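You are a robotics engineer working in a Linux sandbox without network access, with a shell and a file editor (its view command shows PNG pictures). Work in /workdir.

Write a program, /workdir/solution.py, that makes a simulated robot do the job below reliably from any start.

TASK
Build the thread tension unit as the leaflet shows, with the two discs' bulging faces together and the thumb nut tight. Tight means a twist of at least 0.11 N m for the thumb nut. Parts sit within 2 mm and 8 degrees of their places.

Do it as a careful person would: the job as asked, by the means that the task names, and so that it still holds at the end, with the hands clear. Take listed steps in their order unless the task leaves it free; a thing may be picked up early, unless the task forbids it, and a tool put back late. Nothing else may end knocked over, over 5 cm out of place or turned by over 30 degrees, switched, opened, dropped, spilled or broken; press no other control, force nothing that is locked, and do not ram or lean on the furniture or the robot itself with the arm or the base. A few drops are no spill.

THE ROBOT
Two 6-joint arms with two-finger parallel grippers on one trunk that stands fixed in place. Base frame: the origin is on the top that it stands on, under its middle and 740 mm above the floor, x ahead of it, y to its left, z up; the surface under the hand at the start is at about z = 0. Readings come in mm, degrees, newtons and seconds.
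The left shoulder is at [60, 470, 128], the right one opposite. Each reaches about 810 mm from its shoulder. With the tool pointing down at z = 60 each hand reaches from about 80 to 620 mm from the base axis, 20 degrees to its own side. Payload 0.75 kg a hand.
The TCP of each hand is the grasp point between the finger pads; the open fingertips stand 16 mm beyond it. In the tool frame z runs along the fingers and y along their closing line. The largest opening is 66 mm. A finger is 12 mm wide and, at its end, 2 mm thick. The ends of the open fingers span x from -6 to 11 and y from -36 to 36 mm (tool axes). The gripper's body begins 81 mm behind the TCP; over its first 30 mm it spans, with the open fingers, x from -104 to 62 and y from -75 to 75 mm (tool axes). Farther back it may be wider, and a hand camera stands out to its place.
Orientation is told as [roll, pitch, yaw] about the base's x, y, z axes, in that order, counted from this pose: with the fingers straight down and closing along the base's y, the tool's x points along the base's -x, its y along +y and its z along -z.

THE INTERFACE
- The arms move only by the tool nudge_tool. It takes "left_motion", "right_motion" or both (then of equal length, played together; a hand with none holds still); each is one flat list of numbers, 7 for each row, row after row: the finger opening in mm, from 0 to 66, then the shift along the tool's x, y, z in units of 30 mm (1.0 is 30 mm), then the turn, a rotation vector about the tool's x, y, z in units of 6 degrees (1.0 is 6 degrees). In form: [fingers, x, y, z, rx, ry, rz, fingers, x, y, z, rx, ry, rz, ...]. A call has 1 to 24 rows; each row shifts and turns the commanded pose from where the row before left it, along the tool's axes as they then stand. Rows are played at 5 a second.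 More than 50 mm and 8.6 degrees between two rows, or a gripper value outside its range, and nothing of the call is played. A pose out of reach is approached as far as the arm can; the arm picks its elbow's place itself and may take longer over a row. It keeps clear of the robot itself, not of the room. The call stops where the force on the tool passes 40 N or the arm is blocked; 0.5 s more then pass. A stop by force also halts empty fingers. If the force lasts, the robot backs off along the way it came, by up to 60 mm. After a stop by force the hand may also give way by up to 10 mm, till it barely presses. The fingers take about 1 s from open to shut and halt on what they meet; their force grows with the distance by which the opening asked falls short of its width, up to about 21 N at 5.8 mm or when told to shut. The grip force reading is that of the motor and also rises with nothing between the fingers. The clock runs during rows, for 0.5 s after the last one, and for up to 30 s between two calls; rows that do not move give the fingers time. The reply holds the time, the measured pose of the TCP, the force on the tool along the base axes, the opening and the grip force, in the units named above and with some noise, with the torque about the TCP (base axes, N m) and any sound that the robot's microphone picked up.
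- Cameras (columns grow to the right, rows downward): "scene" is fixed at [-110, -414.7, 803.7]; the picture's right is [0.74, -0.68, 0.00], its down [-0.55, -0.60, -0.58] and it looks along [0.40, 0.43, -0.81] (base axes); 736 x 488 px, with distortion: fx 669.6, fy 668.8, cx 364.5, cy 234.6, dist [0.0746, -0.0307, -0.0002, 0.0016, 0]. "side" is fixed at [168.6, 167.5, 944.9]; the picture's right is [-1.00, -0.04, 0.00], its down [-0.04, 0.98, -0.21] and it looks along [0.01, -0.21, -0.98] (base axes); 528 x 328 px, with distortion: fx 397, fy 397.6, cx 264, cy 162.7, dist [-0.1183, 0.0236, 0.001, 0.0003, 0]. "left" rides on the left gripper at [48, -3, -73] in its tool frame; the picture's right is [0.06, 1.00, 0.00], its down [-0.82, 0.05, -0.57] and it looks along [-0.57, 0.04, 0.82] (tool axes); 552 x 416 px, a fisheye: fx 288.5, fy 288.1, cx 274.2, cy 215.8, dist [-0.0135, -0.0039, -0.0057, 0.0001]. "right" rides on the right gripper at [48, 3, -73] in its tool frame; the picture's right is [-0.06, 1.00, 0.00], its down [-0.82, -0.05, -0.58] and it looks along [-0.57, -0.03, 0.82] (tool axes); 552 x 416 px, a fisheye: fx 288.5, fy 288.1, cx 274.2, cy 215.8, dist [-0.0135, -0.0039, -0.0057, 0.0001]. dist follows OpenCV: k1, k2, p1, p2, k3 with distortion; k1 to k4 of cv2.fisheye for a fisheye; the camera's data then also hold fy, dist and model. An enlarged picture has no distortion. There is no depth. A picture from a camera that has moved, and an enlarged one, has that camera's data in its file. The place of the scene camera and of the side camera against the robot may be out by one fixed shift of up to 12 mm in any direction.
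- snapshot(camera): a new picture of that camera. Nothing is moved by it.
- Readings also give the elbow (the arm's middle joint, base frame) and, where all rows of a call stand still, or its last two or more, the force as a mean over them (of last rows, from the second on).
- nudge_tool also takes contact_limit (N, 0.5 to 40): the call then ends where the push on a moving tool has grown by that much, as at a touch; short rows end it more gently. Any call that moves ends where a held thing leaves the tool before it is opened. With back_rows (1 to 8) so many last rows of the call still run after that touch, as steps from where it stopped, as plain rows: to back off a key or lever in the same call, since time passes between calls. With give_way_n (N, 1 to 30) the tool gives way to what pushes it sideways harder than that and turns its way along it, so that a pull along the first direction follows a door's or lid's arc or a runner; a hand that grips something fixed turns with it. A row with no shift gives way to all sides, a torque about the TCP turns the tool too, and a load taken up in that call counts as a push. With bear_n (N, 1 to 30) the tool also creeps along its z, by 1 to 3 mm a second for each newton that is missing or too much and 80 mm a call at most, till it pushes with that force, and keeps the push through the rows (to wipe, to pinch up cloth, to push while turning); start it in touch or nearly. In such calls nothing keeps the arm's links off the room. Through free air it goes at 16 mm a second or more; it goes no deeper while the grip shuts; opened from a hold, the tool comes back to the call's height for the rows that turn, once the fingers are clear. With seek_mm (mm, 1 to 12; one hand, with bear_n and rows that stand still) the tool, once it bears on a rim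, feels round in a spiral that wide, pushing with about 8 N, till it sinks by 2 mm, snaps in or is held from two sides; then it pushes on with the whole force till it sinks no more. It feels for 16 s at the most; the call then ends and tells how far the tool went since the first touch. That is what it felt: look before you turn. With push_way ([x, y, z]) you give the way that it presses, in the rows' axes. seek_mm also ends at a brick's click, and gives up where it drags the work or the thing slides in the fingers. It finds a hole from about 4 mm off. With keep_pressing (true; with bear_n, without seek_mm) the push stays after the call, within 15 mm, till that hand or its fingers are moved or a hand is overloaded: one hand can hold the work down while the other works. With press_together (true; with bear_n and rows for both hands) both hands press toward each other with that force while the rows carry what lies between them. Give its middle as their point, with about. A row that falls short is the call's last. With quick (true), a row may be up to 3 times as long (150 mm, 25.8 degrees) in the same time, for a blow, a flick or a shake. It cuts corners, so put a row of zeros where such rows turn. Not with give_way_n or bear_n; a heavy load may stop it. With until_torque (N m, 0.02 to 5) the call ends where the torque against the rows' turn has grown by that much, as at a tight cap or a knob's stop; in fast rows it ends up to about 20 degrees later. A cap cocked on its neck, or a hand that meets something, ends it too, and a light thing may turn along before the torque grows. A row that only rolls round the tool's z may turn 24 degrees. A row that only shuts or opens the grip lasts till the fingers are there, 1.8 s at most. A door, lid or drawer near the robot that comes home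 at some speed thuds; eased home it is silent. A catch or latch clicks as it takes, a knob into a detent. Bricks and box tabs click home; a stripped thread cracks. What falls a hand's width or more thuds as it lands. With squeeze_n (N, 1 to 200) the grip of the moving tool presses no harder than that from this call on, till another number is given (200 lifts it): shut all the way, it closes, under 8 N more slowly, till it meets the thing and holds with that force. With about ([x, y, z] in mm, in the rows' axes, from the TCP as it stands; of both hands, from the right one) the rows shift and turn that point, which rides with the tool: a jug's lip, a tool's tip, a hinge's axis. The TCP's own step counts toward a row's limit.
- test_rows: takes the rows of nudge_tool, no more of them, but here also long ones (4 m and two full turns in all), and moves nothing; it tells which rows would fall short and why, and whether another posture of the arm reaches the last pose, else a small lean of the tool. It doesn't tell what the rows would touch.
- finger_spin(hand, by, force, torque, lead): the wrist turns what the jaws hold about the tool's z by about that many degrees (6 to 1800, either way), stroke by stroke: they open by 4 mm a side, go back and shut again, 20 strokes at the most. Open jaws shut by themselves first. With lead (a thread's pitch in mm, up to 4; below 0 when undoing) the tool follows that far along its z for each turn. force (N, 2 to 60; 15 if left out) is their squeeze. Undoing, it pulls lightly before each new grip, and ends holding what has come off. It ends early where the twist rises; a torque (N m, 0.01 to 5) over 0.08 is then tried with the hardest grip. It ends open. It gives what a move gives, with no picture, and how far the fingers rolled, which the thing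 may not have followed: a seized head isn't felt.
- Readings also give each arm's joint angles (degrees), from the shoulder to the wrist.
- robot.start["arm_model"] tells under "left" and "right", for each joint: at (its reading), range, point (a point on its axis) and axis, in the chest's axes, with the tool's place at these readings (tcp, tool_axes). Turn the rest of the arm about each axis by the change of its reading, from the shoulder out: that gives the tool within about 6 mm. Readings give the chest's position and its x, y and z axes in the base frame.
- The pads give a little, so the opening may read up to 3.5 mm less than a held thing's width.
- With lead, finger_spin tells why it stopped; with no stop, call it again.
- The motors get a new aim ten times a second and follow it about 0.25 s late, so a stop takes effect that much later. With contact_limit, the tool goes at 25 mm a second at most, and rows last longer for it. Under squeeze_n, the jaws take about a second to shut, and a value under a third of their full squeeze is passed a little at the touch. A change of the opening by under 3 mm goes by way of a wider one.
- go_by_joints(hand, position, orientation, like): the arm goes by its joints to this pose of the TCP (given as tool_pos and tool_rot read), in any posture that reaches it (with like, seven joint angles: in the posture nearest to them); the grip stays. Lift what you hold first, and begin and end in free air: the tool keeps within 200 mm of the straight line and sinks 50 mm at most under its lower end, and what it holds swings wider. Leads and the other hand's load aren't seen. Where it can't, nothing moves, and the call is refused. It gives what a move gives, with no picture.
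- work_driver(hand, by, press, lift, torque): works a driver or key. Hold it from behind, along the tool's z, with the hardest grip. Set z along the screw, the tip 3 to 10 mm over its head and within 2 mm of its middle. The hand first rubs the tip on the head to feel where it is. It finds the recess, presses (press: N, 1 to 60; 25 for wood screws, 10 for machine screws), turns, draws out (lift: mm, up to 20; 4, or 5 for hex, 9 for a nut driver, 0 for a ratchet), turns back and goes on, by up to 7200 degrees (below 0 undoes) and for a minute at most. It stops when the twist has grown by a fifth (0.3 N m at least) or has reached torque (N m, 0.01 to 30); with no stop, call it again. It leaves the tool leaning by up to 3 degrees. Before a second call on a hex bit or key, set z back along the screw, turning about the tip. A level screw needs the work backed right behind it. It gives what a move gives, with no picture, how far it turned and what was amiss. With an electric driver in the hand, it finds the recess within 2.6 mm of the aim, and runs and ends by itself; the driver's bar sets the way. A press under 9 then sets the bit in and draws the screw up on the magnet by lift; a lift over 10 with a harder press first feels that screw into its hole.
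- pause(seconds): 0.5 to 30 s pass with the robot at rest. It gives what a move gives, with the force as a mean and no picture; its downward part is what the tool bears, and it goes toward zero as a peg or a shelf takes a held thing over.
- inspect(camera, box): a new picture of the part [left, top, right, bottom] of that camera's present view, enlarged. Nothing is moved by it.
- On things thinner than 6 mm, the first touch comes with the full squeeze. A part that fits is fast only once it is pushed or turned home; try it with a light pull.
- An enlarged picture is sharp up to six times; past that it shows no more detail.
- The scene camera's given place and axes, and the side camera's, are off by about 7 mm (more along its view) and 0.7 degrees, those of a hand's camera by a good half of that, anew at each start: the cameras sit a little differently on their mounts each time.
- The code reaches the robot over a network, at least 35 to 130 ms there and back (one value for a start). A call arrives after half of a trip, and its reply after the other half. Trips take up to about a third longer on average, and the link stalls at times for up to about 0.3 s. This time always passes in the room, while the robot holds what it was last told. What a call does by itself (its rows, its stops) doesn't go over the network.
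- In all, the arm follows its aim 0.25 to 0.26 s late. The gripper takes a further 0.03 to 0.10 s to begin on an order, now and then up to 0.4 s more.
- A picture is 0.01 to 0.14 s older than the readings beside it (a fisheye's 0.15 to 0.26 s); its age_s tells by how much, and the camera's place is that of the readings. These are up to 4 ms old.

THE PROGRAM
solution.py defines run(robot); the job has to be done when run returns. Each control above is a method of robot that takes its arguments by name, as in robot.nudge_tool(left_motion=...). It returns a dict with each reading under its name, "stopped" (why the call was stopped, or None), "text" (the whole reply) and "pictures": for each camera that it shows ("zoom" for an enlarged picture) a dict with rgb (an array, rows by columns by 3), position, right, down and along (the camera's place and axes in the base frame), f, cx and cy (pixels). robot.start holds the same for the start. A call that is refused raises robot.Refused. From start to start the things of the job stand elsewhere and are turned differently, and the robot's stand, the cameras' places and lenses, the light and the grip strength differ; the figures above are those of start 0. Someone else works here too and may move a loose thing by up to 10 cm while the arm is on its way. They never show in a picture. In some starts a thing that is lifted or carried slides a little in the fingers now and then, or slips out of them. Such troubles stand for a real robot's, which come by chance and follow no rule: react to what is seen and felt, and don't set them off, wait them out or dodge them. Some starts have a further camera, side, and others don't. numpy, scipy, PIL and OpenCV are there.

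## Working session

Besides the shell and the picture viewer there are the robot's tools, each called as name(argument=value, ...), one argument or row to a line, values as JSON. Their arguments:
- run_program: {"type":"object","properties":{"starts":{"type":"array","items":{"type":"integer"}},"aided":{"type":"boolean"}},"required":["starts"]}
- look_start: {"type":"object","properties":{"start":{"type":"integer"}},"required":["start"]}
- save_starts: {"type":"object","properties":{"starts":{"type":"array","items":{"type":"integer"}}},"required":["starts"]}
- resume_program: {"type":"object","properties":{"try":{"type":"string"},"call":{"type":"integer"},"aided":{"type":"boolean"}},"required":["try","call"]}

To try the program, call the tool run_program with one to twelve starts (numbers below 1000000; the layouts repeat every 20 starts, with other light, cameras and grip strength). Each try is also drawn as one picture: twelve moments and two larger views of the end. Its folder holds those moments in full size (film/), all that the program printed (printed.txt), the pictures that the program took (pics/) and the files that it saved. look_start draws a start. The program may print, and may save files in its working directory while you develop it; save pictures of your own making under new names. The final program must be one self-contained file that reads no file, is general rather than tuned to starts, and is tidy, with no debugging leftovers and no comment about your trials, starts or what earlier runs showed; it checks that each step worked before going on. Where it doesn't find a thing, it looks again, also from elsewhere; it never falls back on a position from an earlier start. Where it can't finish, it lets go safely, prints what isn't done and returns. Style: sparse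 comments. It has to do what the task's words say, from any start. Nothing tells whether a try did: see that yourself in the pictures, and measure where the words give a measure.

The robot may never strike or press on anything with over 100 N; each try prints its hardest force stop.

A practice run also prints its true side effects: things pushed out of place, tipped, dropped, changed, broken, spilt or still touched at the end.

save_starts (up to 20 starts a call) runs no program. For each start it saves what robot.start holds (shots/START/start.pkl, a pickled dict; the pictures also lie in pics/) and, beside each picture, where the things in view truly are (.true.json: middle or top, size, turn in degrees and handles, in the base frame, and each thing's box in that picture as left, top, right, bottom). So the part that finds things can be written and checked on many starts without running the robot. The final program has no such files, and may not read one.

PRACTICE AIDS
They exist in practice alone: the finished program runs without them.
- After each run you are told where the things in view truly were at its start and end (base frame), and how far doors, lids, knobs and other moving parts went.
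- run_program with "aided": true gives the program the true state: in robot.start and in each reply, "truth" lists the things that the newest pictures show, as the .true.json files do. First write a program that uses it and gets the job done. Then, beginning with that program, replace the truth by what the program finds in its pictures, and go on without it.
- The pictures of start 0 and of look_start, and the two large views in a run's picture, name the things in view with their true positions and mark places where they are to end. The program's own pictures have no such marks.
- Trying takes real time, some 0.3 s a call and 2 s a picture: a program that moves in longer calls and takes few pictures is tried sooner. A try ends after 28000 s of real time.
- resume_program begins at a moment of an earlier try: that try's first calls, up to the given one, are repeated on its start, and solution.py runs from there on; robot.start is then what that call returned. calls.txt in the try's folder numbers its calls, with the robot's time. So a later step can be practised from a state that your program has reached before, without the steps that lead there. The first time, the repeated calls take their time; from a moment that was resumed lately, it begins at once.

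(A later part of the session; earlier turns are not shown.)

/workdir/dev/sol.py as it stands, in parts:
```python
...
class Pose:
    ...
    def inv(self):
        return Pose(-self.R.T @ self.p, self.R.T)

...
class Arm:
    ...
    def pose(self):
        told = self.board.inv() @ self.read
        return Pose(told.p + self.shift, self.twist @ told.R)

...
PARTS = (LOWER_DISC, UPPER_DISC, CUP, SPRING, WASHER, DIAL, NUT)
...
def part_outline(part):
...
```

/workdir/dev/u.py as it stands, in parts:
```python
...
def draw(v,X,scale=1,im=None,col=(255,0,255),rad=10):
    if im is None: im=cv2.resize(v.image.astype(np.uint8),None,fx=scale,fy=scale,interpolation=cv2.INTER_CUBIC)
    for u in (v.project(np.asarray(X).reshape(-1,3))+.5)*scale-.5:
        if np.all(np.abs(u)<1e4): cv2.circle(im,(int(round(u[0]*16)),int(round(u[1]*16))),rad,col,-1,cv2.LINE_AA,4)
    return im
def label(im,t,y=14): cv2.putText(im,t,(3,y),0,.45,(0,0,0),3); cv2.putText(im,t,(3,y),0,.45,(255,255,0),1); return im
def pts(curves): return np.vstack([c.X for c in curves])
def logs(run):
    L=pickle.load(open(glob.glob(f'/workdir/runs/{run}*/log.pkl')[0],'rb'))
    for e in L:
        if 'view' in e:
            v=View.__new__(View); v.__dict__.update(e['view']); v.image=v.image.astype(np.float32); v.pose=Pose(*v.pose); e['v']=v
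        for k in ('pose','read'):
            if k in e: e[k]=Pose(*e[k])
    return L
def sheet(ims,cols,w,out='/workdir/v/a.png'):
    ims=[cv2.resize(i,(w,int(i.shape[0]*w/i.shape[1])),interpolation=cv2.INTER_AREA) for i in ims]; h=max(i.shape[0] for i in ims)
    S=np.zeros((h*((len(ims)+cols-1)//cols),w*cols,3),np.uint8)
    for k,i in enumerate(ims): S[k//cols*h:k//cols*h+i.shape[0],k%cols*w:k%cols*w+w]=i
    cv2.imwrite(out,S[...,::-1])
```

```bash
cd /workdir && cat src/20_arm.py src/30_parts.py
```

```text
# ---------------------------------------------------------------- arms

JOINTS = [0, 1, 3, 4, 5, 6]
SHOULDER = np.eye(6)[1]
# A joint with friction comes to rest short of its aim, by a like amount if it always comes the same way.
RUN_UP = np.array([1., -2.4, -1.2, 1.2, 1.2, 0.])
FRICTION = np.array([.17, .7, .3, .2, .2, .2])


class Kinematics:
    def __init__(self, start, side):
        model = start["arm_model"][side]
        chest = Pose(start["chest position"], orthonormal(np.array(start["chest axes"], float).T))
        self.at, self.limits = np.array(model["at"])[JOINTS], np.array(model["range"])[JOINTS]
        self.points = chest @ np.array(model["point"])[JOINTS]
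        self.axes = unit(np.array(model["axis"])[JOINTS]) @ chest.R.T
        self.tool = chest @ Pose(model["tcp"], orthonormal(np.array(model["tool_axes"]).T))
        self.shoulder = self.points[1]
        self.hand_length = norm(self.tool.p - self.points[4])
        self.reach = norm(self.points[2] - self.shoulder) + norm(self.points[4] - self.points[2])

    def chain(self, q):
        link, axes, points = Pose(), [], []
        for axis, point, angle in zip(self.axes, self.points, q - self.at):
            axes.append(link.R @ axis)
            points.append(link @ point)
            R = turn(axis * angle)
            link = link @ Pose(point - R @ point, R)
        tool, axes = link @ self.tool, np.array(axes)
        return tool, np.vstack([np.radians(np.cross(axes, tool.p - np.array(points))).T, axes.T])

    def forward(self, q):
        return self.chain(q)[0]

    def spare_reach(self, pose):
        return self.reach - norm(pose.p - pose.R[:, 2] * self.hand_length - self.shoulder)

    def solve(self, pose):
        """The joint angles of a pose, with the elbow up."""
        if self.spare_reach(pose) < 1:
            raise Trouble("a pose is out of reach")
        bearing, sense = heading(pose.p - self.shoulder), np.sign(self.axes[0, 2])
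        q = np.array([sense * bearing, 20., 70., 0., 85., sense * wrapped(bearing - heading(-pose.R[:, 0]))])
        for _ in range(30):
            tool, J = self.chain(q)
            step = np.linalg.solve(J, np.r_[pose.p - tool.p, turn_of(pose.R @ tool.R.T)])
            q = q + step / max(1, np.abs(step).max() / 20)
            if np.abs(step).max() < 1e-3:
                if np.all((q > self.limits[:, 0] + 3) & (q < self.limits[:, 1] - 3)):
                    return q
                break
        raise Trouble("a pose is out of reach")


def between(a, b, step=35., step_turn=7.):
    w = turn_of(b.R @ a.R.T)
    n = int(max(norm(b.p - a.p) / step, norm(w) / step_turn)) + 1
    return [Pose(a.p + (b.p - a.p) * k / n, turn(w * k / n) @ a.R) for k in range(1, n + 1)]


class Arm:
    """One arm. Its poses are where the tool truly is in the board frame, as far as that is known."""

    def __init__(self, robot, side):
        self.robot, self.side, self.board = robot, side, Pose()
        self.kinematics = Kinematics(robot.start, side)
        self.take(robot.start)
        self.aim, self.opening_aim = self.read, float(np.clip(self.opening, 0, 66))
        self.lens = View(robot.start["pictures"][side])
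        self.camera = self.read.inv() @ self.lens.pose
        self.shift, self.twist, self.lag = np.zeros(3), np.eye(3), np.zeros(6)
        self.calibrated = self.parked = False

    def take(self, reply):
        roll, pitch, yaw = reply[self.side + "_tool_rot"]
        R = turn(UP * yaw) @ turn(EY * pitch) @ turn(EX * roll) @ TOOL_DOWN
        self.read = Pose(reply[self.side + "_tool_pos"], R)
        self.q = np.array(reply[self.side + "_joint angles"])[JOINTS]
        self.opening, self.torque = reply[self.side + "_opening"], np.array(reply[self.side + "_torque"])
        self.stopped = reply["stopped"]

    @property
    def pose(self):
        told = self.board.inv() @ self.read
        return Pose(told.p + self.shift, self.twist @ told.R)

    def correct(self, pose):
        told = self.board.inv() @ self.read
        self.shift, self.twist = pose.p - told.p, pose.R @ told.R.T

    def as_read(self, pose):
        return self.board @ Pose(pose.p - self.shift, self.twist.T @ pose.R)

    def joints_for(self, pose):
        return self.kinematics.solve(self.as_read(pose))

    def reaches(self, pose):
        try:
            self.joints_for(pose)
        except Trouble:
            return False
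        return True

    def spare_reach(self, pose):
        return self.kinematics.spare_reach(self.as_read(pose))

    def bearing(self, point):
        return heading(point - self.board.inv() @ self.kinematics.shoulder)

    def send(self, rows, aim, **options):
        self.parked = False
        self.take(self.robot.nudge_tool(**{self.side + "_motion": [float(x) for x in np.ravel(rows)]}, **options))
        self.aim = self.read if self.stopped else aim
        return not self.stopped

    def play(self, aims, opening=None, rest=1, **options):
        """Leads the commanded pose through the aims (base frame); tells whether it got to the end."""
        if opening is not None:
            self.opening_aim = float(np.clip(opening, 0, 66))
        path = [self.aim]
        for aim in aims:
            path += between(path[-1], aim)
        path += [path[-1]] * rest
        for first in range(0, len(path) - 1, 24):
            part = path[first:first + 25]
            steps = [a.inv() @ b for a, b in zip(part, part[1:])]
            if not self.send([[self.opening_aim, *(s.p / 30), *(turn_of(s.R) / 6)] for s in steps], part[-1], **options):
                return False
        return True

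    def set_fingers(self, opening):
        self.play([], opening, rest=5 if opening == 0 else 3)

    def roll(self, degrees, opening, wait, **options):
        """Sets the fingers, then turns the wrist alone; clockwise from above is positive."""
        n, self.opening_aim = int(abs(degrees) / 22) + 1, opening
        rows = [[opening, 0, 0, 0, 0, 0, 0]] * wait + [[opening, 0, 0, 0, 0, 0, degrees / n / 6]] * n
        return self.send(rows, self.aim @ Pose(R=turn(UP * degrees)), **options)

    def follow(self, joints, opening=None):
        if not self.play([self.kinematics.forward(q + self.lag) for q in joints], opening):
            raise Trouble("the %s arm was stopped: %s" % (self.side, self.stopped))

    def move(self, poses, opening=None):
        self.follow([self.joints_for(pose) for pose in poses], opening)

    def land(self, pose, opening=None, via=(), learn=.7):
        """Comes down on a pose from some 25 mm above it; gives the miss."""
        q = self.joints_for(pose)
        self.follow([self.joints_for(p) for p in via] + [q + RUN_UP * k for k in (1, 1, .5, .2, .05, 0)], opening)
        self.lag = self.lag + learn * np.clip(q - self.q, -2.5, 2.5)
        return self.pose.p - pose.p

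    def slide_joints(self, q, rows):
        """Goes straight on from where it is, taking up each joint's friction first."""
        way = np.clip((q - self.q) / .2, -1, 1)
        slack = FRICTION * (way + np.sign(RUN_UP))
        self.follow([self.q + (q - self.q) * k / rows + slack for k in range(rows + 1)])

    def slide(self, pose, step=5.):
        self.slide_joints(self.joints_for(pose), int(norm(pose.p - self.pose.p) / step) + 1)

    def dip(self, depth):
        """Lowers the tool by the shoulder alone, so that no other joint slips."""
        rate = -self.kinematics.chain(self.q)[1][2, 1]
        self.slide_joints(self.q + SHOULDER * depth / rate, int(depth / 1.5) + 1)

    def picture(self):
        return View(self.robot.snapshot(camera=self.side)["pictures"][self.side]).seen_from(self.pose @ self.camera)

    def close_up(self):
        """An enlarged picture of the fingertips and what lies just beyond them."""
        box = box_around(self.lens.seen_from(self.camera), TIPS + UP * 20, 43)
        zoom = self.robot.inspect(camera=self.side, box=box)["pictures"]["zoom"]
        return View(zoom).seen_from(self.pose @ self.camera)


def box_around(view, point, radius):
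    half = min(view.f[0] * radius / norm(point - view.pose.p), view.size.min() / 2 - 1)
    middle = np.clip(view.project(point), half, view.size - 1 - half)
    return [int(round(x)) for x in (*(middle - half), *(middle + half))]
# ---------------------------------------------------------------- parts

# Heights count from a part's underside. hull: its outline as (radius, height), from below. rings: further edges.
# grip: where the fingertips hold it. seat: its place on the stud. ledge: what the fingertips must stay above there.
Part = namedtuple("Part", "name hull rings grip seat ledge")
LOWER_DISC = Part("lower disc", ((14., 0.), (14., .8)), (), -3.3, 46., 46.)
UPPER_DISC = Part("upper disc", ((14., 2.2), (14., 3.)), (), -1.4, 49., 47.)
CUP = Part("spring cup", ((12., .4), (12., 8.6)), (), 3., 51.7, 52.)
SPRING = Part("spring", ((8.5, .6), (8.4, 5.), (7.7, 11.), (6.2, 17.5)), (), 4., 54., 60.7)
WASHER = Part("stop washer", ((9., 0.), (9., 2.)), (), -2.7, 72., 64.)
DIAL = Part("dial", ((15.8, 0.), (15.8, 13.6)), (), 5., 66., 62.)
NUT = Part("thumb nut", ((8.8, .5), (8.8, 12.3)), ((8.3, 13.), (3.2, 13.)), 4., 80., 80.)
PARTS = (LOWER_DISC, UPPER_DISC, CUP, SPRING, WASHER, DIAL, NUT)


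def radius_of(part):
    return max(r for r, _ in part.hull)


def height_of(part):
    return max(z for _, z in part.hull + part.rings)


def part_outline(part):
    def model(eye, view):
        curves, first, finder = [], 0., edge()
        for (r, z), above in zip(part.hull, part.hull[1:] + (None,)):
            last = 180.
            if above is not None:
                slope = (r - above[0]) / (above[1] - z)
                last = np.degrees(np.arccos(np.clip((r - slope * (eye[2] - z)) / (norm(eye[:2]) + 1e-6), -1, 1)))
                for side in (1, -1) if above[1] - z > 3 and 5 < last < 175 else ():
                    O = turn(UP * (heading(eye) + side * last)) @ EX
                    curves.append(line(O * r + UP * z, O * above[0] + UP * above[1], int((above[1] - z) / 2), O, finder))
            curves.append(circle(r, z, int(5 * r), finder, 1., eye, (first, last)))
            first = last
        return [c for c in curves if len(c.X)] + [circle(r, z, int(5 * r) + 8, finder) for r, z in part.rings]
    return model


def differs(view, inner, outer):
    d = norm(inner - outer)
    return d / (d + 20)


def fit_part(view, part, guess, search, depth_doubt=2.):
    """Fits a part's outline in a close-up, seeking it up to search (mm) across the line of sight."""
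    local = view.seen_from(guess.inv() @ view.pose)
    ray = unit(UP * height_of(part) / 2 - local.pose.p)
    across = unit(np.cross(ray, local.pose.R[:, 1]))
    axes = np.array([across, np.cross(ray, across), ray])
    span = np.arange(-search, search + .01, .5)
    shifts = grid(span, span, depth_doubt * np.array([-1.5, 0, 1.5])) @ axes
    start = guess @ Pose(best_shift(local, part_outline(part)(local.pose.p, view), shifts, differs))
    return fit_pose([view], part_outline(part), start, [3, 3, 3, .6, .6, .6], (7, 5, 4, 3))
```

```bash
cd /workdir && cat src/40_room.py src/50_search.py; ls src
```

```text
# ---------------------------------------------------------------- keeping clear

TRAVEL_Z = 132.
PEGS = np.array([(-50, -195), (-60, 125), (5, -120), (50, -205), (-77, -117), (0, 197)], float)
# Uprights of the robot itself, in the base frame: x, y, radius, height.
UPRIGHTS = ((0, 0, 58, 60), (0, 0, 48, 130), (0, 0, 27, 2000), (60, 470, 105, 190), (60, -470, 105, 190))


def hand_points(opening):
    """Points on the outside of the fingers, the camera and the gripper's body, in the tool frame."""
    points = []
    for h in (0, 7, 14, 25, 40, 55, 75):
        y = min(opening / 2 + 2 + .55 * h, 75)
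        points.append(TIPS + grid(np.linspace(-5 - .4 * h, 5 + .25 * h, 3), [-y, -opening / 2, opening / 2, y], [-h]))
    points.append(grid([30., 50., 70.], [-25., 0., 25.], [-58., -90.]))
    points.append(grid(np.linspace(-104, 62, 9), np.linspace(-75, 75, 8), [-81., -111.]))
    return np.vstack(points)


def gap_to_upright(X, x, y, radius, height):
    return np.maximum(norm(X[..., :2] - (x, y)) - radius, X[..., 2] - height)


def gap_to_leaflet(X):
    front = MAT_CENTRE[0] + BOARD_HALF[0] + 15 + .5 * X[..., 2]
    return np.maximum(np.maximum(.9 * (front - X[..., 0]), np.abs(X[..., 1]) - 290), X[..., 2] - 275)


def gap_to_holder(X, holder):
    X = holder.inv() @ X
    block = np.maximum((np.abs(X[..., :2]) - BLOCK_HALF).max(-1), X[..., 2] - FLANGE_Z)
    return np.minimum(block, gap_to_upright(X, 0, 0, 16, STUD_TOP + 3))


def support_at(xy):
    return MAT_Z * np.all(np.abs(xy[..., :2] - MAT_CENTRE) < BOARD_HALF, -1)


def tool_with(point, at, R):
    """The pose of the tool that puts one of its points at a place."""
    return Pose(at - R @ point, R)


def raised(pose):
    return pose.moved(UP * max(0., TRAVEL_Z - (pose @ TIPS)[2]))


def route(arm, start, end):
    """Up, across and to above the end; the wrist turns by way of its middle, not past its stops."""
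    a, b = raised(start), raised(end)
    rolls = [wrapped(heading(-pose.R[:, 0]) - arm.bearing(pose.p)) for pose in (a, b)]
    middle = (a.p + b.p) / 2
    return [a, Pose(middle, attitude(arm.bearing(middle) + np.mean(rolls), (lean_of(a) + lean_of(b)) / 2)), b]


def lean_of(pose):
    return np.degrees(np.arcsin(-pose.R[2, 0]))
# ---------------------------------------------------------------- searching

def level(pose):
    return Pose([*pose.p[:2], 0.], turn(UP * heading(pose.R[:, 0])))


def top_view(view, xs, ys, z, frame=Pose()):
    """The picture laid on a level plane, and which of its cells are in view."""
    uv = view.project(frame @ grid(xs, ys, [z])).reshape(len(xs), len(ys), 2)
    return sample(view.image, uv), view.shows(uv)


def find_board(view):
    """The board's pose in the frame of a view that shows most of it."""
    step, best = 4., (-np.inf, None)
    xs, ys = np.arange(-100., 700, step), np.arange(-640., 640, step)
    for yaw in np.arange(-40., 41, 2):
        frame = Pose(R=turn(UP * yaw))
        colour, seen = top_view(view, xs, ys, MAT_Z, frame)
        mat = view.off_mat(colour) < .07
        vote = seen * (colour[..., 1] > 60) * np.where(mat, 1., -.5)
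        score = cv2.boxFilter(vote, -1, (int(2 * MAT_HALF[1] / step), int(2 * MAT_HALF[0] / step)), borderType=0)
        i, j = np.unravel_index(score.argmax(), score.shape)
        if score[i, j] > best[0]:
            best = score[i, j], frame @ Pose([xs[i] - MAT_CENTRE[0], ys[j] - MAT_CENTRE[1], 0])
    return fit_pose([view], mat_outline, best[1], [10, 10, 10, .8, .8, 2], (14, 8, 5, 3, 2))
10_views.py
20_arm.py
30_parts.py
40_room.py
50_search.py
60_job.py
```

```bash
cd /workdir && cat src/60_job.py
```

```text
# ---------------------------------------------------------------- the job

TIGHT = .11
NUT_OFF_AXIS = .8


class Job:
    def __init__(self, robot):
        self.robot = robot
        self.arms = [Arm(robot, side) for side in ("left", "right")]
        self.board, self.holder, self.places, self.done = None, Pose(), {}, []

    # ------------------------------------------------------------ moving about

    def park(self, arm):
        if arm.parked:
            return
        shoulder = arm.kinematics.shoulder
        home = arm.board.inv() @ Pose([shoulder[0] + 270, shoulder[1], 250.], attitude(0))
        way = route(arm, arm.pose, home)
        way[1] = way[1].moved(EX * min(0., 330 - (arm.board @ way[1].p)[0]))
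        arm.move(way)
        arm.parked = True

    def make_way(self, arm):
        for other in self.arms:
            if other is not arm:
                self.park(other)

    def clearance(self, pose, opening, without=None):
        X = pose @ hand_points(opening)
        base = self.board @ X
        gaps = [gap_to_upright(base, *upright) for upright in UPRIGHTS]
        gaps += [gap_to_leaflet(X), gap_to_holder(X, self.holder) + 4]
        gaps += [gap_to_upright(X, *place.p[:2], radius_of(part), place.p[2] + height_of(part) + 5) + 6
                 for part, place in self.places.items() if part is not without]
        return min(gap.min() for gap in gaps)

    def best_attitude(self, arm, tips, lean, opening, part=None):
        """The turn of the hand that reaches a place with the most room, and a score for it."""
        best = -np.inf, None
        for roll in range(-150, 151, 15):
            R = attitude(arm.bearing(tips) + roll, lean)
            pose = tool_with(TIPS, tips, R)
            spare = min(arm.spare_reach(raised(pose)), arm.spare_reach(pose))
            if spare < 8:
                continue
            room = min(self.clearance(p, opening, part) for p in (pose, pose.moved(UP * 25), raised(pose)))
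            score = 3 * min(room, 10) + min(room, 22) + .3 * min(spare, 30) - abs(roll) / 25
            if room > 2 and score > best[0] and arm.reaches(pose) and arm.reaches(raised(pose)):
                best = score, R
        return best

    def plan(self, part, tips, opening):
        """The arm and attitude for a pick, and whether that arm can go on to the stud with it."""
        options = []
        for arm in self.arms:
            for lean in (0, 10, 18, 26, -12):
                score, R = self.best_attitude(arm, tips, lean, opening, part)
                if R is None:
                    continue
                spare = arm.spare_reach(raised(tool_with(TIPS, self.holder.p, attitude(arm.bearing(self.holder.p), lean))))
                onward = spare > 8 and (part is not NUT or lean == 0)
                score += .4 * min(spare, 32) if onward else -100
                options.append((score - .55 * abs(lean), arm, R, onward))
        if not options:
            raise Trouble("no hand can get at the " + part.name)
        return max(options, key=lambda option: option[0])[1:]

    # ------------------------------------------------------------ looking

    def sight(self, arm, views, model, doubt, reaches):
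        fit = fit_pose(views, model, Pose(), np.repeat(doubt, 3), reaches, pivot=arm.pose.p)
        if fit.count >= 25:
            arm.correct(fit.pose.inv() @ arm.pose)
        return fit

    def calibrate(self, arm):
        """Finds where the hand truly is, and where its fingertips are before its camera."""
        self.make_way(arm)
        side = np.sign(arm.kinematics.shoulder[1])
        located = measured = False
        for x, y, z in ((-20, 150, 140), (-20, 80, 150), (30, 190, 140), (-40, 230, 140)):
            tips = np.array([x, side * y + self.holder.p[1], z])
            pose = tool_with(TIPS, tips, attitude(arm.bearing(tips)))
            if not arm.reaches(pose):
                continue
            arm.move(route(arm, arm.pose, pose), opening=45)
            arm.set_fingers(45)
            if not measured:
                fit = find_fingertips(arm.close_up().seen_from(arm.camera), arm.opening)
                measured = fit.share > .6
                if measured:
                    arm.camera = arm.camera.moved(TIPS - fit.pose.p)
            fit = self.sight(arm, [arm.picture()], board_outline(self.holder), (12., 2.5), (60, 40, 25, 12, 6, 4, 2))
            located = fit.count > 50 and fit.sd[:3].max() < 2.5
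            if located and measured:
                arm.calibrated = True
                return
        raise Trouble("the %s hand could not find its bearings" % arm.side)

    def sight_holder(self, arm, views, doubt, reaches):
        """Measures the holder against the hand. It stands level on the mat, so the rest is the hand's error."""
        fit = fit_pose(views, block_outline, self.holder, [doubt, doubt, 1.5, .2, .2, doubt], reaches)
        if fit.count < 35 or fit.sd[:2].max() > 1.:
            return False
        self.holder = level(fit.pose)
        arm.correct(self.holder @ fit.pose.inv() @ arm.pose)
        return True

    # ------------------------------------------------------------ handling

    def pick(self, part):
        """Takes a part up; gives the arm, the part's pose in its tool and whether it can go on to the stud."""
        place, opening = self.places[part], 2 * radius_of(part) + 22
        arm, R, onward = self.plan(part, place.p + UP * part.grip, opening)
        if not arm.calibrated:
            self.calibrate(arm)
        self.make_way(arm)
        pads = np.array([NUT_OFF_AXIS, 0, TIPS[2]]) if part is NUT else TIPS - EX
        hover = tool_with(pads, place.p + UP * (height_of(part) + 12), R)
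        arm.land(hover, opening, via=route(arm, arm.pose, hover), learn=1.)
        self.sight(arm, [arm.picture()], mat_outline, (1.5, .5), (12, 6, 4, 2))
        fit = fit_part(arm.close_up(), part, place, 14, 3.)
        if fit.share < .3:
            raise Trouble("the %s is not where it was seen" % part.name)
        place = self.places[part] = Pose(fit.pose.p)
        for _ in range(4):
            miss = arm.land(tool_with(pads, place.p + UP * (part.grip + .6), R))
            if np.all(np.abs(miss @ R) < (.7 if part is NUT else 1.3, 1.5, .9)):
                break
        held = arm.pose.inv() @ place
        arm.set_fingers(0)
        self.check_grip(arm, part)
        arm.slide(arm.pose.moved(UP * 20))
        self.check_grip(arm, part)
        return arm, held, onward

    def check_grip(self, arm, part):
        if abs(arm.opening + 1.2 - 2 * radius_of(part)) > 3:
            raise Trouble("the %s is not in the fingers" % part.name)

    def see_held(self, arm, view, part, held, search):
        self.check_grip(arm, part)
        fit = fit_part(view, part, arm.pose @ held, search, 1.)
        if fit.share < .25:
            raise Trouble("the %s is not seen in the fingers" % part.name)
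        return arm.pose.inv() @ fit.pose

    def align(self, arm, part, held, roll):
        """Brings the held part to just over the stud's tip; gives its pose in the tool."""
        lean = lean_of(arm.pose)
        R = attitude(arm.bearing(self.holder.p) + roll, lean)
        high = tool_with(held.p, self.holder.p + UP * (STUD_TOP + 14), R)
        arm.land(high, via=route(arm, arm.pose, high), learn=1.)
        wide = arm.picture()
        self.sight(arm, [wide], mat_outline, (1.5, .5), (12, 6, 4, 2))
        wide, near = wide.seen_from(arm.pose @ arm.camera), arm.close_up()
        held = self.see_held(arm, near, part, held, 4)
        if not self.sight_holder(arm, [wide, near], 5., (30, 20, 12, 6, 4, 2)):
            raise Trouble("the holder is not where it was seen")
        for attempt in range(8):
            miss = arm.land(tool_with(held.p, self.holder.p + UP * (STUD_TOP + 2.8), R))
            allowed = .55 + .06 * attempt
            if norm(miss[:2]) > allowed + .2:
                continue
            near = arm.close_up()
            held = self.see_held(arm, near, part, held, 1.5)
            if self.sight_holder(arm, [near], 1., (8, 5, 3, 2)) and norm((arm.pose @ held.p - self.holder.p)[:2]) < allowed:
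                return held
        raise Trouble("the %s could not be lined up with the stud" % part.name)

    def thread(self, arm, part, held):
        held = self.align(arm, part, held, 0)
        R = arm.pose.R
        arm.dip((arm.pose @ held.p)[2] - STUD_TOP + 6 + (8 if part is DIAL else 0))
        tips_above = (arm.pose @ TIPS - arm.pose @ held.p)[2] - 5 * np.sin(np.radians(abs(lean_of(arm.pose))))
        low = max(part.seat + .8, part.ledge + 1.5 - tips_above)
        arm.slide(tool_with(held.p, self.holder.p + UP * low, R))
        self.let_go(arm, part)

    def let_go(self, arm, part):
        arm.set_fingers(2 * radius_of(part) + 12)
        arm.slide(arm.pose.moved(UP * max(15., STUD_TOP + 12 - (arm.pose @ TIPS)[2])), step=12.)

    def set_down(self, arm, part, held):
        """Puts a part where the other hand, or this one held upright, can take it on to the stud."""
        opening, lean, best = 2 * radius_of(part) + 22, lean_of(arm.pose), (-np.inf,)
        del self.places[part]
        for x, y in grid(np.arange(-80., 121, 40), np.arange(-160., 161, 40)):
            spot = np.array([x, y, MAT_Z])
            if gap_to_holder(spot, self.holder) < 40 or min(norm(spot[:2] - PEGS)) < 40:
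                continue
            score, R = self.best_attitude(arm, spot + UP * part.grip, lean, opening)
            if score > best[0] and self.plan(part, spot + UP * part.grip, opening)[2]:
                best = score, spot, R
        if len(best) == 1:
            raise Trouble("there is no place to hand the %s over" % part.name)
        _, spot, R = best
        above = tool_with(held.p, spot + UP * 14, R)
        arm.land(above, via=route(arm, arm.pose, above), learn=1.)
        self.sight(arm, [arm.picture()], mat_outline, (1.5, .5), (12, 6, 4, 2))
        arm.slide(tool_with(held.p, spot - UP * 1.5, R), step=3.)
        self.places[part] = Pose([*(arm.pose @ held.p)[:2], MAT_Z])
        arm.set_fingers(opening)
        arm.slide(arm.pose.moved(UP * 30), step=10.)

    def is_seated(self, arm, part):
        view = arm.close_up()
        fit = fit_part(view, part, self.holder.moved(UP * part.seat), 3)
        off = fit.pose.p - self.holder.p - UP * part.seat
        return fit.share > .2 and norm(off[:2]) < 2.5 and abs(off[2]) < 3

    # ------------------------------------------------------------ the thumb nut

    def see_nut(self, arm, nut):
        fit = fit_part(arm.close_up(), NUT, Pose(nut), 4, 1.)
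        if fit.share < .25:
            raise Trouble("the thumb nut is not on the stud")
        return fit.pose.p

    def regrip(self, arm, nut, pads, rise):
        """Sets the open fingers round the nut, unless they are there already."""
        R = attitude(heading(-arm.pose.R[:, 0]))
        for _ in range(5):
            miss = arm.pose @ pads - nut - UP * rise
            if norm(miss[:2]) < 1. and abs(miss[2]) < 1.3:
                return
            arm.land(tool_with(pads, nut + UP * rise, R), 40)

    def screw_down(self, arm, held):
        start_roll, pads = 125, np.array([NUT_OFF_AXIS / 2, 0, TIPS[2]])
        sense = -np.sign(arm.kinematics.axes[0, 2])
        held = self.align(arm, NUT, held, start_roll)
        arm.dip((arm.pose @ held.p)[2] - STUD_TOP + 5)
        for stroke in range(20):
            arm.aim = arm.aim.moved(-UP * .5)
            stiff = not arm.roll(sense * arm.q[5] + start_roll, 0, 4 if stroke else 0, until_torque=.08)
            nut = np.r_[self.holder.p[:2], (arm.pose @ held.p)[2]] if stroke == 0 else nut - UP * .7
            arm.roll(sense * arm.q[5] - start_roll, 32, 2)
            nut = self.see_nut(arm, nut)
            self.holder.p[:2] = nut[:2]
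            print('   nut', nut, 'stiff', stiff, 'miss', arm.pose @ pads - nut)
            if nut[2] < NUT.seat + (1.2 if stiff else .2):
                return nut
            self.regrip(arm, nut, pads, 4.8)
        raise Trouble("the thumb nut does not run down")

    def tighten(self, arm, nut):
        """Turns the nut in the middle of the pads till they slip on it; gives the twist that it took."""
        twists = []
        for _ in range(10):
            self.regrip(arm, nut, TIPS - .5 * EX, 5.)
            arm.set_fingers(0)
            centre, felt = (TIPS - .5 * EX) * (1, 1, 0), []
            for _ in range(3):
                arm.play([arm.aim @ Pose(centre - turn(UP * a) @ centre, turn(UP * a)) for a in (6, 12, 18, 24)], rest=0)
                felt.append(arm.torque[2])
            arm.roll(-72, 32, 2)
            nut = self.see_nut(arm, nut)
            self.holder.p[:2] = nut[:2]
            twists.append(np.mean(felt))
            print('   tighten', nut, felt, arm.stopped)
            if len(twists) > 1 and min(twists[-2:]) > TIGHT + .01:
                break
        return np.mean(twists[-2:])

    # ------------------------------------------------------------ all of it

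    def mount(self, part):
        arm, held, onward = self.pick(part)
        if not onward:
            self.set_down(arm, part, held)
            arm, held, onward = self.pick(part)
        if part is NUT:
            twist = self.tighten(arm, self.screw_down(arm, held))
            self.let_go(arm, part)
            print("thumb nut tightened with %.2f N m" % twist)
        else:
            self.thread(arm, part, held)
            if not self.is_seated(arm, part):
                print("NOT SEEN SEATED", part.name)
        del self.places[part]

    def recover(self):
        for arm in self.arms:
            if not arm.parked:
                arm.set_fingers(45)
                arm.slide(arm.pose.moved(UP * 30), step=10.)
                self.park(arm)
        self.survey()

    def build(self):
        for arm in self.arms:
            self.park(arm)
        self.survey()
        for part in PARTS:
            for attempt in range(3):
                try:
                    self.mount(part)
                    self.done.append(part)
                    break
                except Trouble as trouble:
                    print("again:", trouble)
                    self.recover()
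            else:
                break
        for arm in self.arms:
            self.park(arm)
```

```bash
cd /workdir && cat dev/xj.py dev/xs.py dev/u.py dev/build.py
```

```text
import pickle, time, builtins
np.set_printoptions(precision=2, suppress=True, linewidth=200)
LOG=[]; CTX={'part':'','step':''}
NAMES={LOWER_DISC:'tension disc',UPPER_DISC:'tension disc',CUP:'spring cup',SPRING:'beehive spring',WASHER:'stop washer',DIAL:'numbered dial',NUT:'thumb nut'}
def pk(P): return (P.p.copy(),P.R.copy())
def keep(v,**kw):
    w=copy.copy(v); w.image=cv2.imencode('.png',v.image.astype(np.uint8))[1]; w.pose=pk(v.pose); v.index=len(LOG)
    LOG.append(dict(view=w.__dict__,**CTX,**kw)); return v
class Spy:
    def __init__(s,robot): s.robot=robot; s.start=robot.start; s.Refused=robot.Refused; s.t=0; s.truth=robot.start.get('truth'); s.n=0
    def __getattr__(s,name):
        def call(**kw):
            r=getattr(s.robot,name)(**kw); s.n+=1; s.t=r.get('t',s.t); s.last=r
            if r.get('truth'): s.truth=r['truth']
            if r.get('stopped'): print('    STOP',name,r['stopped'][:110])
            for k in r:
                if 'sound' in k: print('    SOUND',r[k])
            return r
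        return call
def wrap(cls,name,after=None,step=False):
    f=getattr(cls,name)
    def g(*a,**k):
        old=CTX['step']
        if step: CTX['step']=name
        try: r=f(*a,**k)
        finally: CTX['step']=old
        if after: after(r,*a,**k)
        return r
    setattr(cls,name,g)
def armpic(kind): return lambda v,A: keep(v,kind=kind,side=A.side,pose=pk(A.pose),read=pk(A.read),camera=pk(A.camera),op=A.opening,truth=A.robot.truth,holder=pk(JOB.holder),board=pk(A.board),t=A.robot.t)
wrap(Arm,'picture',armpic('wide')); wrap(Arm,'close_up',armpic('near'))
wrap(Arm,'land',lambda r,A,*a,**k: print('    land',r))
wrap(Arm,'dip',lambda r,A,d: print('    dip %.1f tips'%d,A.pose@TIPS-JOB.holder.p))
wrap(Arm,'slide',lambda r,A,p,**k: print('    slide miss',A.pose.p-p.p,'op',A.opening))
wrap(Job,'sight',lambda f,J,A,*a: print('    sight %.2f n%d'%(f.share,f.count),'shift',A.shift,turn_of(A.twist),'sd',f.sd))
wrap(Job,'sight_holder',lambda ok,J,A,*a: print('    holder',ok,J.holder.p[:2],'%.1f'%heading(J.holder.R[:,0]),'z %.2f'%A.shift[2],turn_of(A.twist)))
wrap(Job,'plan',lambda r,J,part,tips,op: CTX['step']!='set_down' and print('   plan',r[0].side,'roll %.0f lean %.0f'%(wrapped(heading(-r[1][:,0])-r[0].bearing(tips)),lean_of(Pose(R=r[1]))),r[2],'room %.0f'%J.clearance(tool_with(TIPS,tips,r[1]),op,part)))
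for n in ('calibrate','pick','align','thread','set_down','is_seated','screw_down','tighten','recover'): wrap(Job,n,step=True)
_fp=fit_part
def fit_part(view,part,guess,search,*a,**k):
    f=_fp(view,part,guess,search,*a,**k); print('    fit#%d %s %.2f'%(view.index,CTX['step'],f.share),'at',f.pose.p-JOB.holder.p,'d',f.pose.p-guess.p,'tilt %.1f'%tilt_of(f.pose.R[:,2]))
    LOG[view.index].setdefault('fits',[]).append(dict(name=part.name,guess=pk(guess),search=search,pose=pk(f.pose),share=f.share)); return f
_ff=find_fingertips
def find_fingertips(v,op):
    f=_ff(v,op); print('    tips',f.pose.p,'%.2f'%f.share); return f
_m=Job.mount
def mount(J,part):
    CTX['part']=part.name; print(part.name,'t',J.robot.t,'call',J.robot.n,'at',J.places.get(part,Pose()).p); return _m(J,part)
Job.mount=mount
def run(robot):
    global JOB
    t0=time.time(); JOB=Job(Spy(robot))
    try: JOB.build()
    finally:
        pickle.dump(LOG,open('log.pkl','wb')); print('done',len(JOB.done),'pics',len(LOG),'real %.0f'%(time.time()-t0))
def survey(J):
    r=J.robot; v=View(r.snapshot(camera='scene')['pictures']['scene']); T=list(r.truth); keep(v,kind='scene',truth=T)
    if J.board is None:
        f=find_board(v); J.board=level(f.pose); print('board',f.share,f.pose.p)
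        for A in J.arms: A.board=J.board
        J.b0=np.array([t for t in r.start['truth'] if 'job board' in t['name']][0]['centre'])*(1,1,0)-(25,0,0)
    W,H=v.size
    for x,y in ((0,0),(1,0),(0,1),(1,1)):
        box=[int(x*W*.46),int(y*H*.46),int(x*W*.46+W*.54),int(y*H*.46+H*.54)]
        keep(View(r.inspect(camera='scene',box=box)['pictures']['zoom']),kind='tile',truth=T,b0=J.b0)
    if 'side' in r.start['pictures']: keep(View(r.snapshot(camera='side')['pictures']['side']),kind='side',truth=r.truth,b0=J.b0); T+=r.truth
    T+=r.start['truth']
    h=[t for t in T if 'holder' in t['name']][0]; J.holder=Pose(np.r_[np.array(h['centre'][:2])-J.b0[:2],0],turn(UP*(h['yaw']+90)))
    for p in PARTS:
        if p in J.done: continue
        c=[t for t in T if t['name']==NAMES[p] and (NAMES[p]!='tension disc' or (t['tilt']<90)==(p is LOWER_DISC))]
        J.places[p]=Pose(np.r_[np.array(c[0]['centre'][:2])-J.b0[:2],c[0]['foot_top_z'][0]])
Job.survey=survey
import sys,pickle,json,glob,os; sys.path.insert(0,'/workdir/dev')
os.environ['OMP_NUM_THREADS']='1'
from sol import *
from v0 import save
np.set_printoptions(precision=2, suppress=True, linewidth=200)
def start(s): return pickle.load(open(f'/workdir/shots/{s}/start.pkl','rb'))
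def truth(s): return json.load(open(f'/workdir/shots/{s}/pics/000_scene.true.json'))['things']
def rd(r,h):
    a=r[h+'_tool_rot']; return Pose(r[h+'_tool_pos'],turn(UP*a[2])@turn(EY*a[1])@turn(EX*a[0])@TOOL_DOWN)
def draw(v,X,scale=1,im=None,col=(255,0,255),rad=10):
    if im is None: im=cv2.resize(v.image.astype(np.uint8),None,fx=scale,fy=scale,interpolation=cv2.INTER_CUBIC)
    for u in (v.project(np.asarray(X).reshape(-1,3))+.5)*scale-.5:
        if np.all(np.abs(u)<1e4): cv2.circle(im,(int(round(u[0]*16)),int(round(u[1]*16))),rad,col,-1,cv2.LINE_AA,4)
    return im
def label(im,t,y=14): cv2.putText(im,t,(3,y),0,.45,(0,0,0),3); cv2.putText(im,t,(3,y),0,.45,(255,255,0),1); return im
def pts(curves): return np.vstack([c.X for c in curves])
def logs(run):
    L=pickle.load(open(glob.glob(f'/workdir/runs/{run}*/log.pkl')[0],'rb'))
    for e in L:
        if 'view' in e:
            v=View.__new__(View); v.__dict__.update(e['view']); v.image=v.image.astype(np.float32); v.pose=Pose(*v.pose); e['v']=v
        for k in ('pose','read'):
            if k in e: e[k]=Pose(*e[k])
    return L
def sheet(ims,cols,w,out='/workdir/v/a.png'):
    ims=[cv2.resize(i,(w,int(i.shape[0]*w/i.shape[1])),interpolation=cv2.INTER_AREA) for i in ims]; h=max(i.shape[0] for i in ims)
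    S=np.zeros((h*((len(ims)+cols-1)//cols),w*cols,3),np.uint8)
    for k,i in enumerate(ims): S[k//cols*h:k//cols*h+i.shape[0],k%cols*w:k%cols*w+w]=i
    cv2.imwrite(out,S[...,::-1])
import sys,glob
s='\n\n'.join(open(f).read().strip('\n')+'\n' for f in sorted(glob.glob('/workdir/src/*.py')))
open('/workdir/dev/sol.py','w').write(s)
for f in sys.argv[1:]: s+='\n\n'+open(f).read()
open('/workdir/solution.py','w').write(s)
```

```bash
cd /workdir && python3 - <<'E'
s=open('dev/u.py').read()
s=s.replace("v.image=v.image.astype(np.float32);","v.image=(cv2.imdecode(v.image,1) if v.image.ndim<3 else v.image).astype(np.float32);")
s=s.replace("for k in ('pose','read'):","for k in ('pose','read','camera','holder','board'):")
s=s.replace("f'/workdir/runs/{run}*/log.pkl'","f'/workdir/runs/{run}/log.pkl'")
open('dev/u.py','w').write(s)
E
cat > dev/t15.py <<'E'
from u import *
ims=[]
for run in ('018_start1','018_start3','018_start5'):
    L=logs(run)
    for e in L:
        if e['kind']=='near' and e['step']=='is_seated' and e['part'] in ('upper disc','spring cup','spring','dial'):
            f=e['fits'][0]; v=e['v']; part=[p for p in PARTS if p.name==f['name']][0]
            P=Pose(*f['pose']); c=part_outline(part)(P.inv()@v.pose.p,v)
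            ims.append(label(draw(v,P@pts(c),rad=14),f"{run} {part.name} {v.size} {f['share']:.2f}"))
sheet(ims,4,480)
E
cd dev && python3 t15.py
```

```text
(no output)
```

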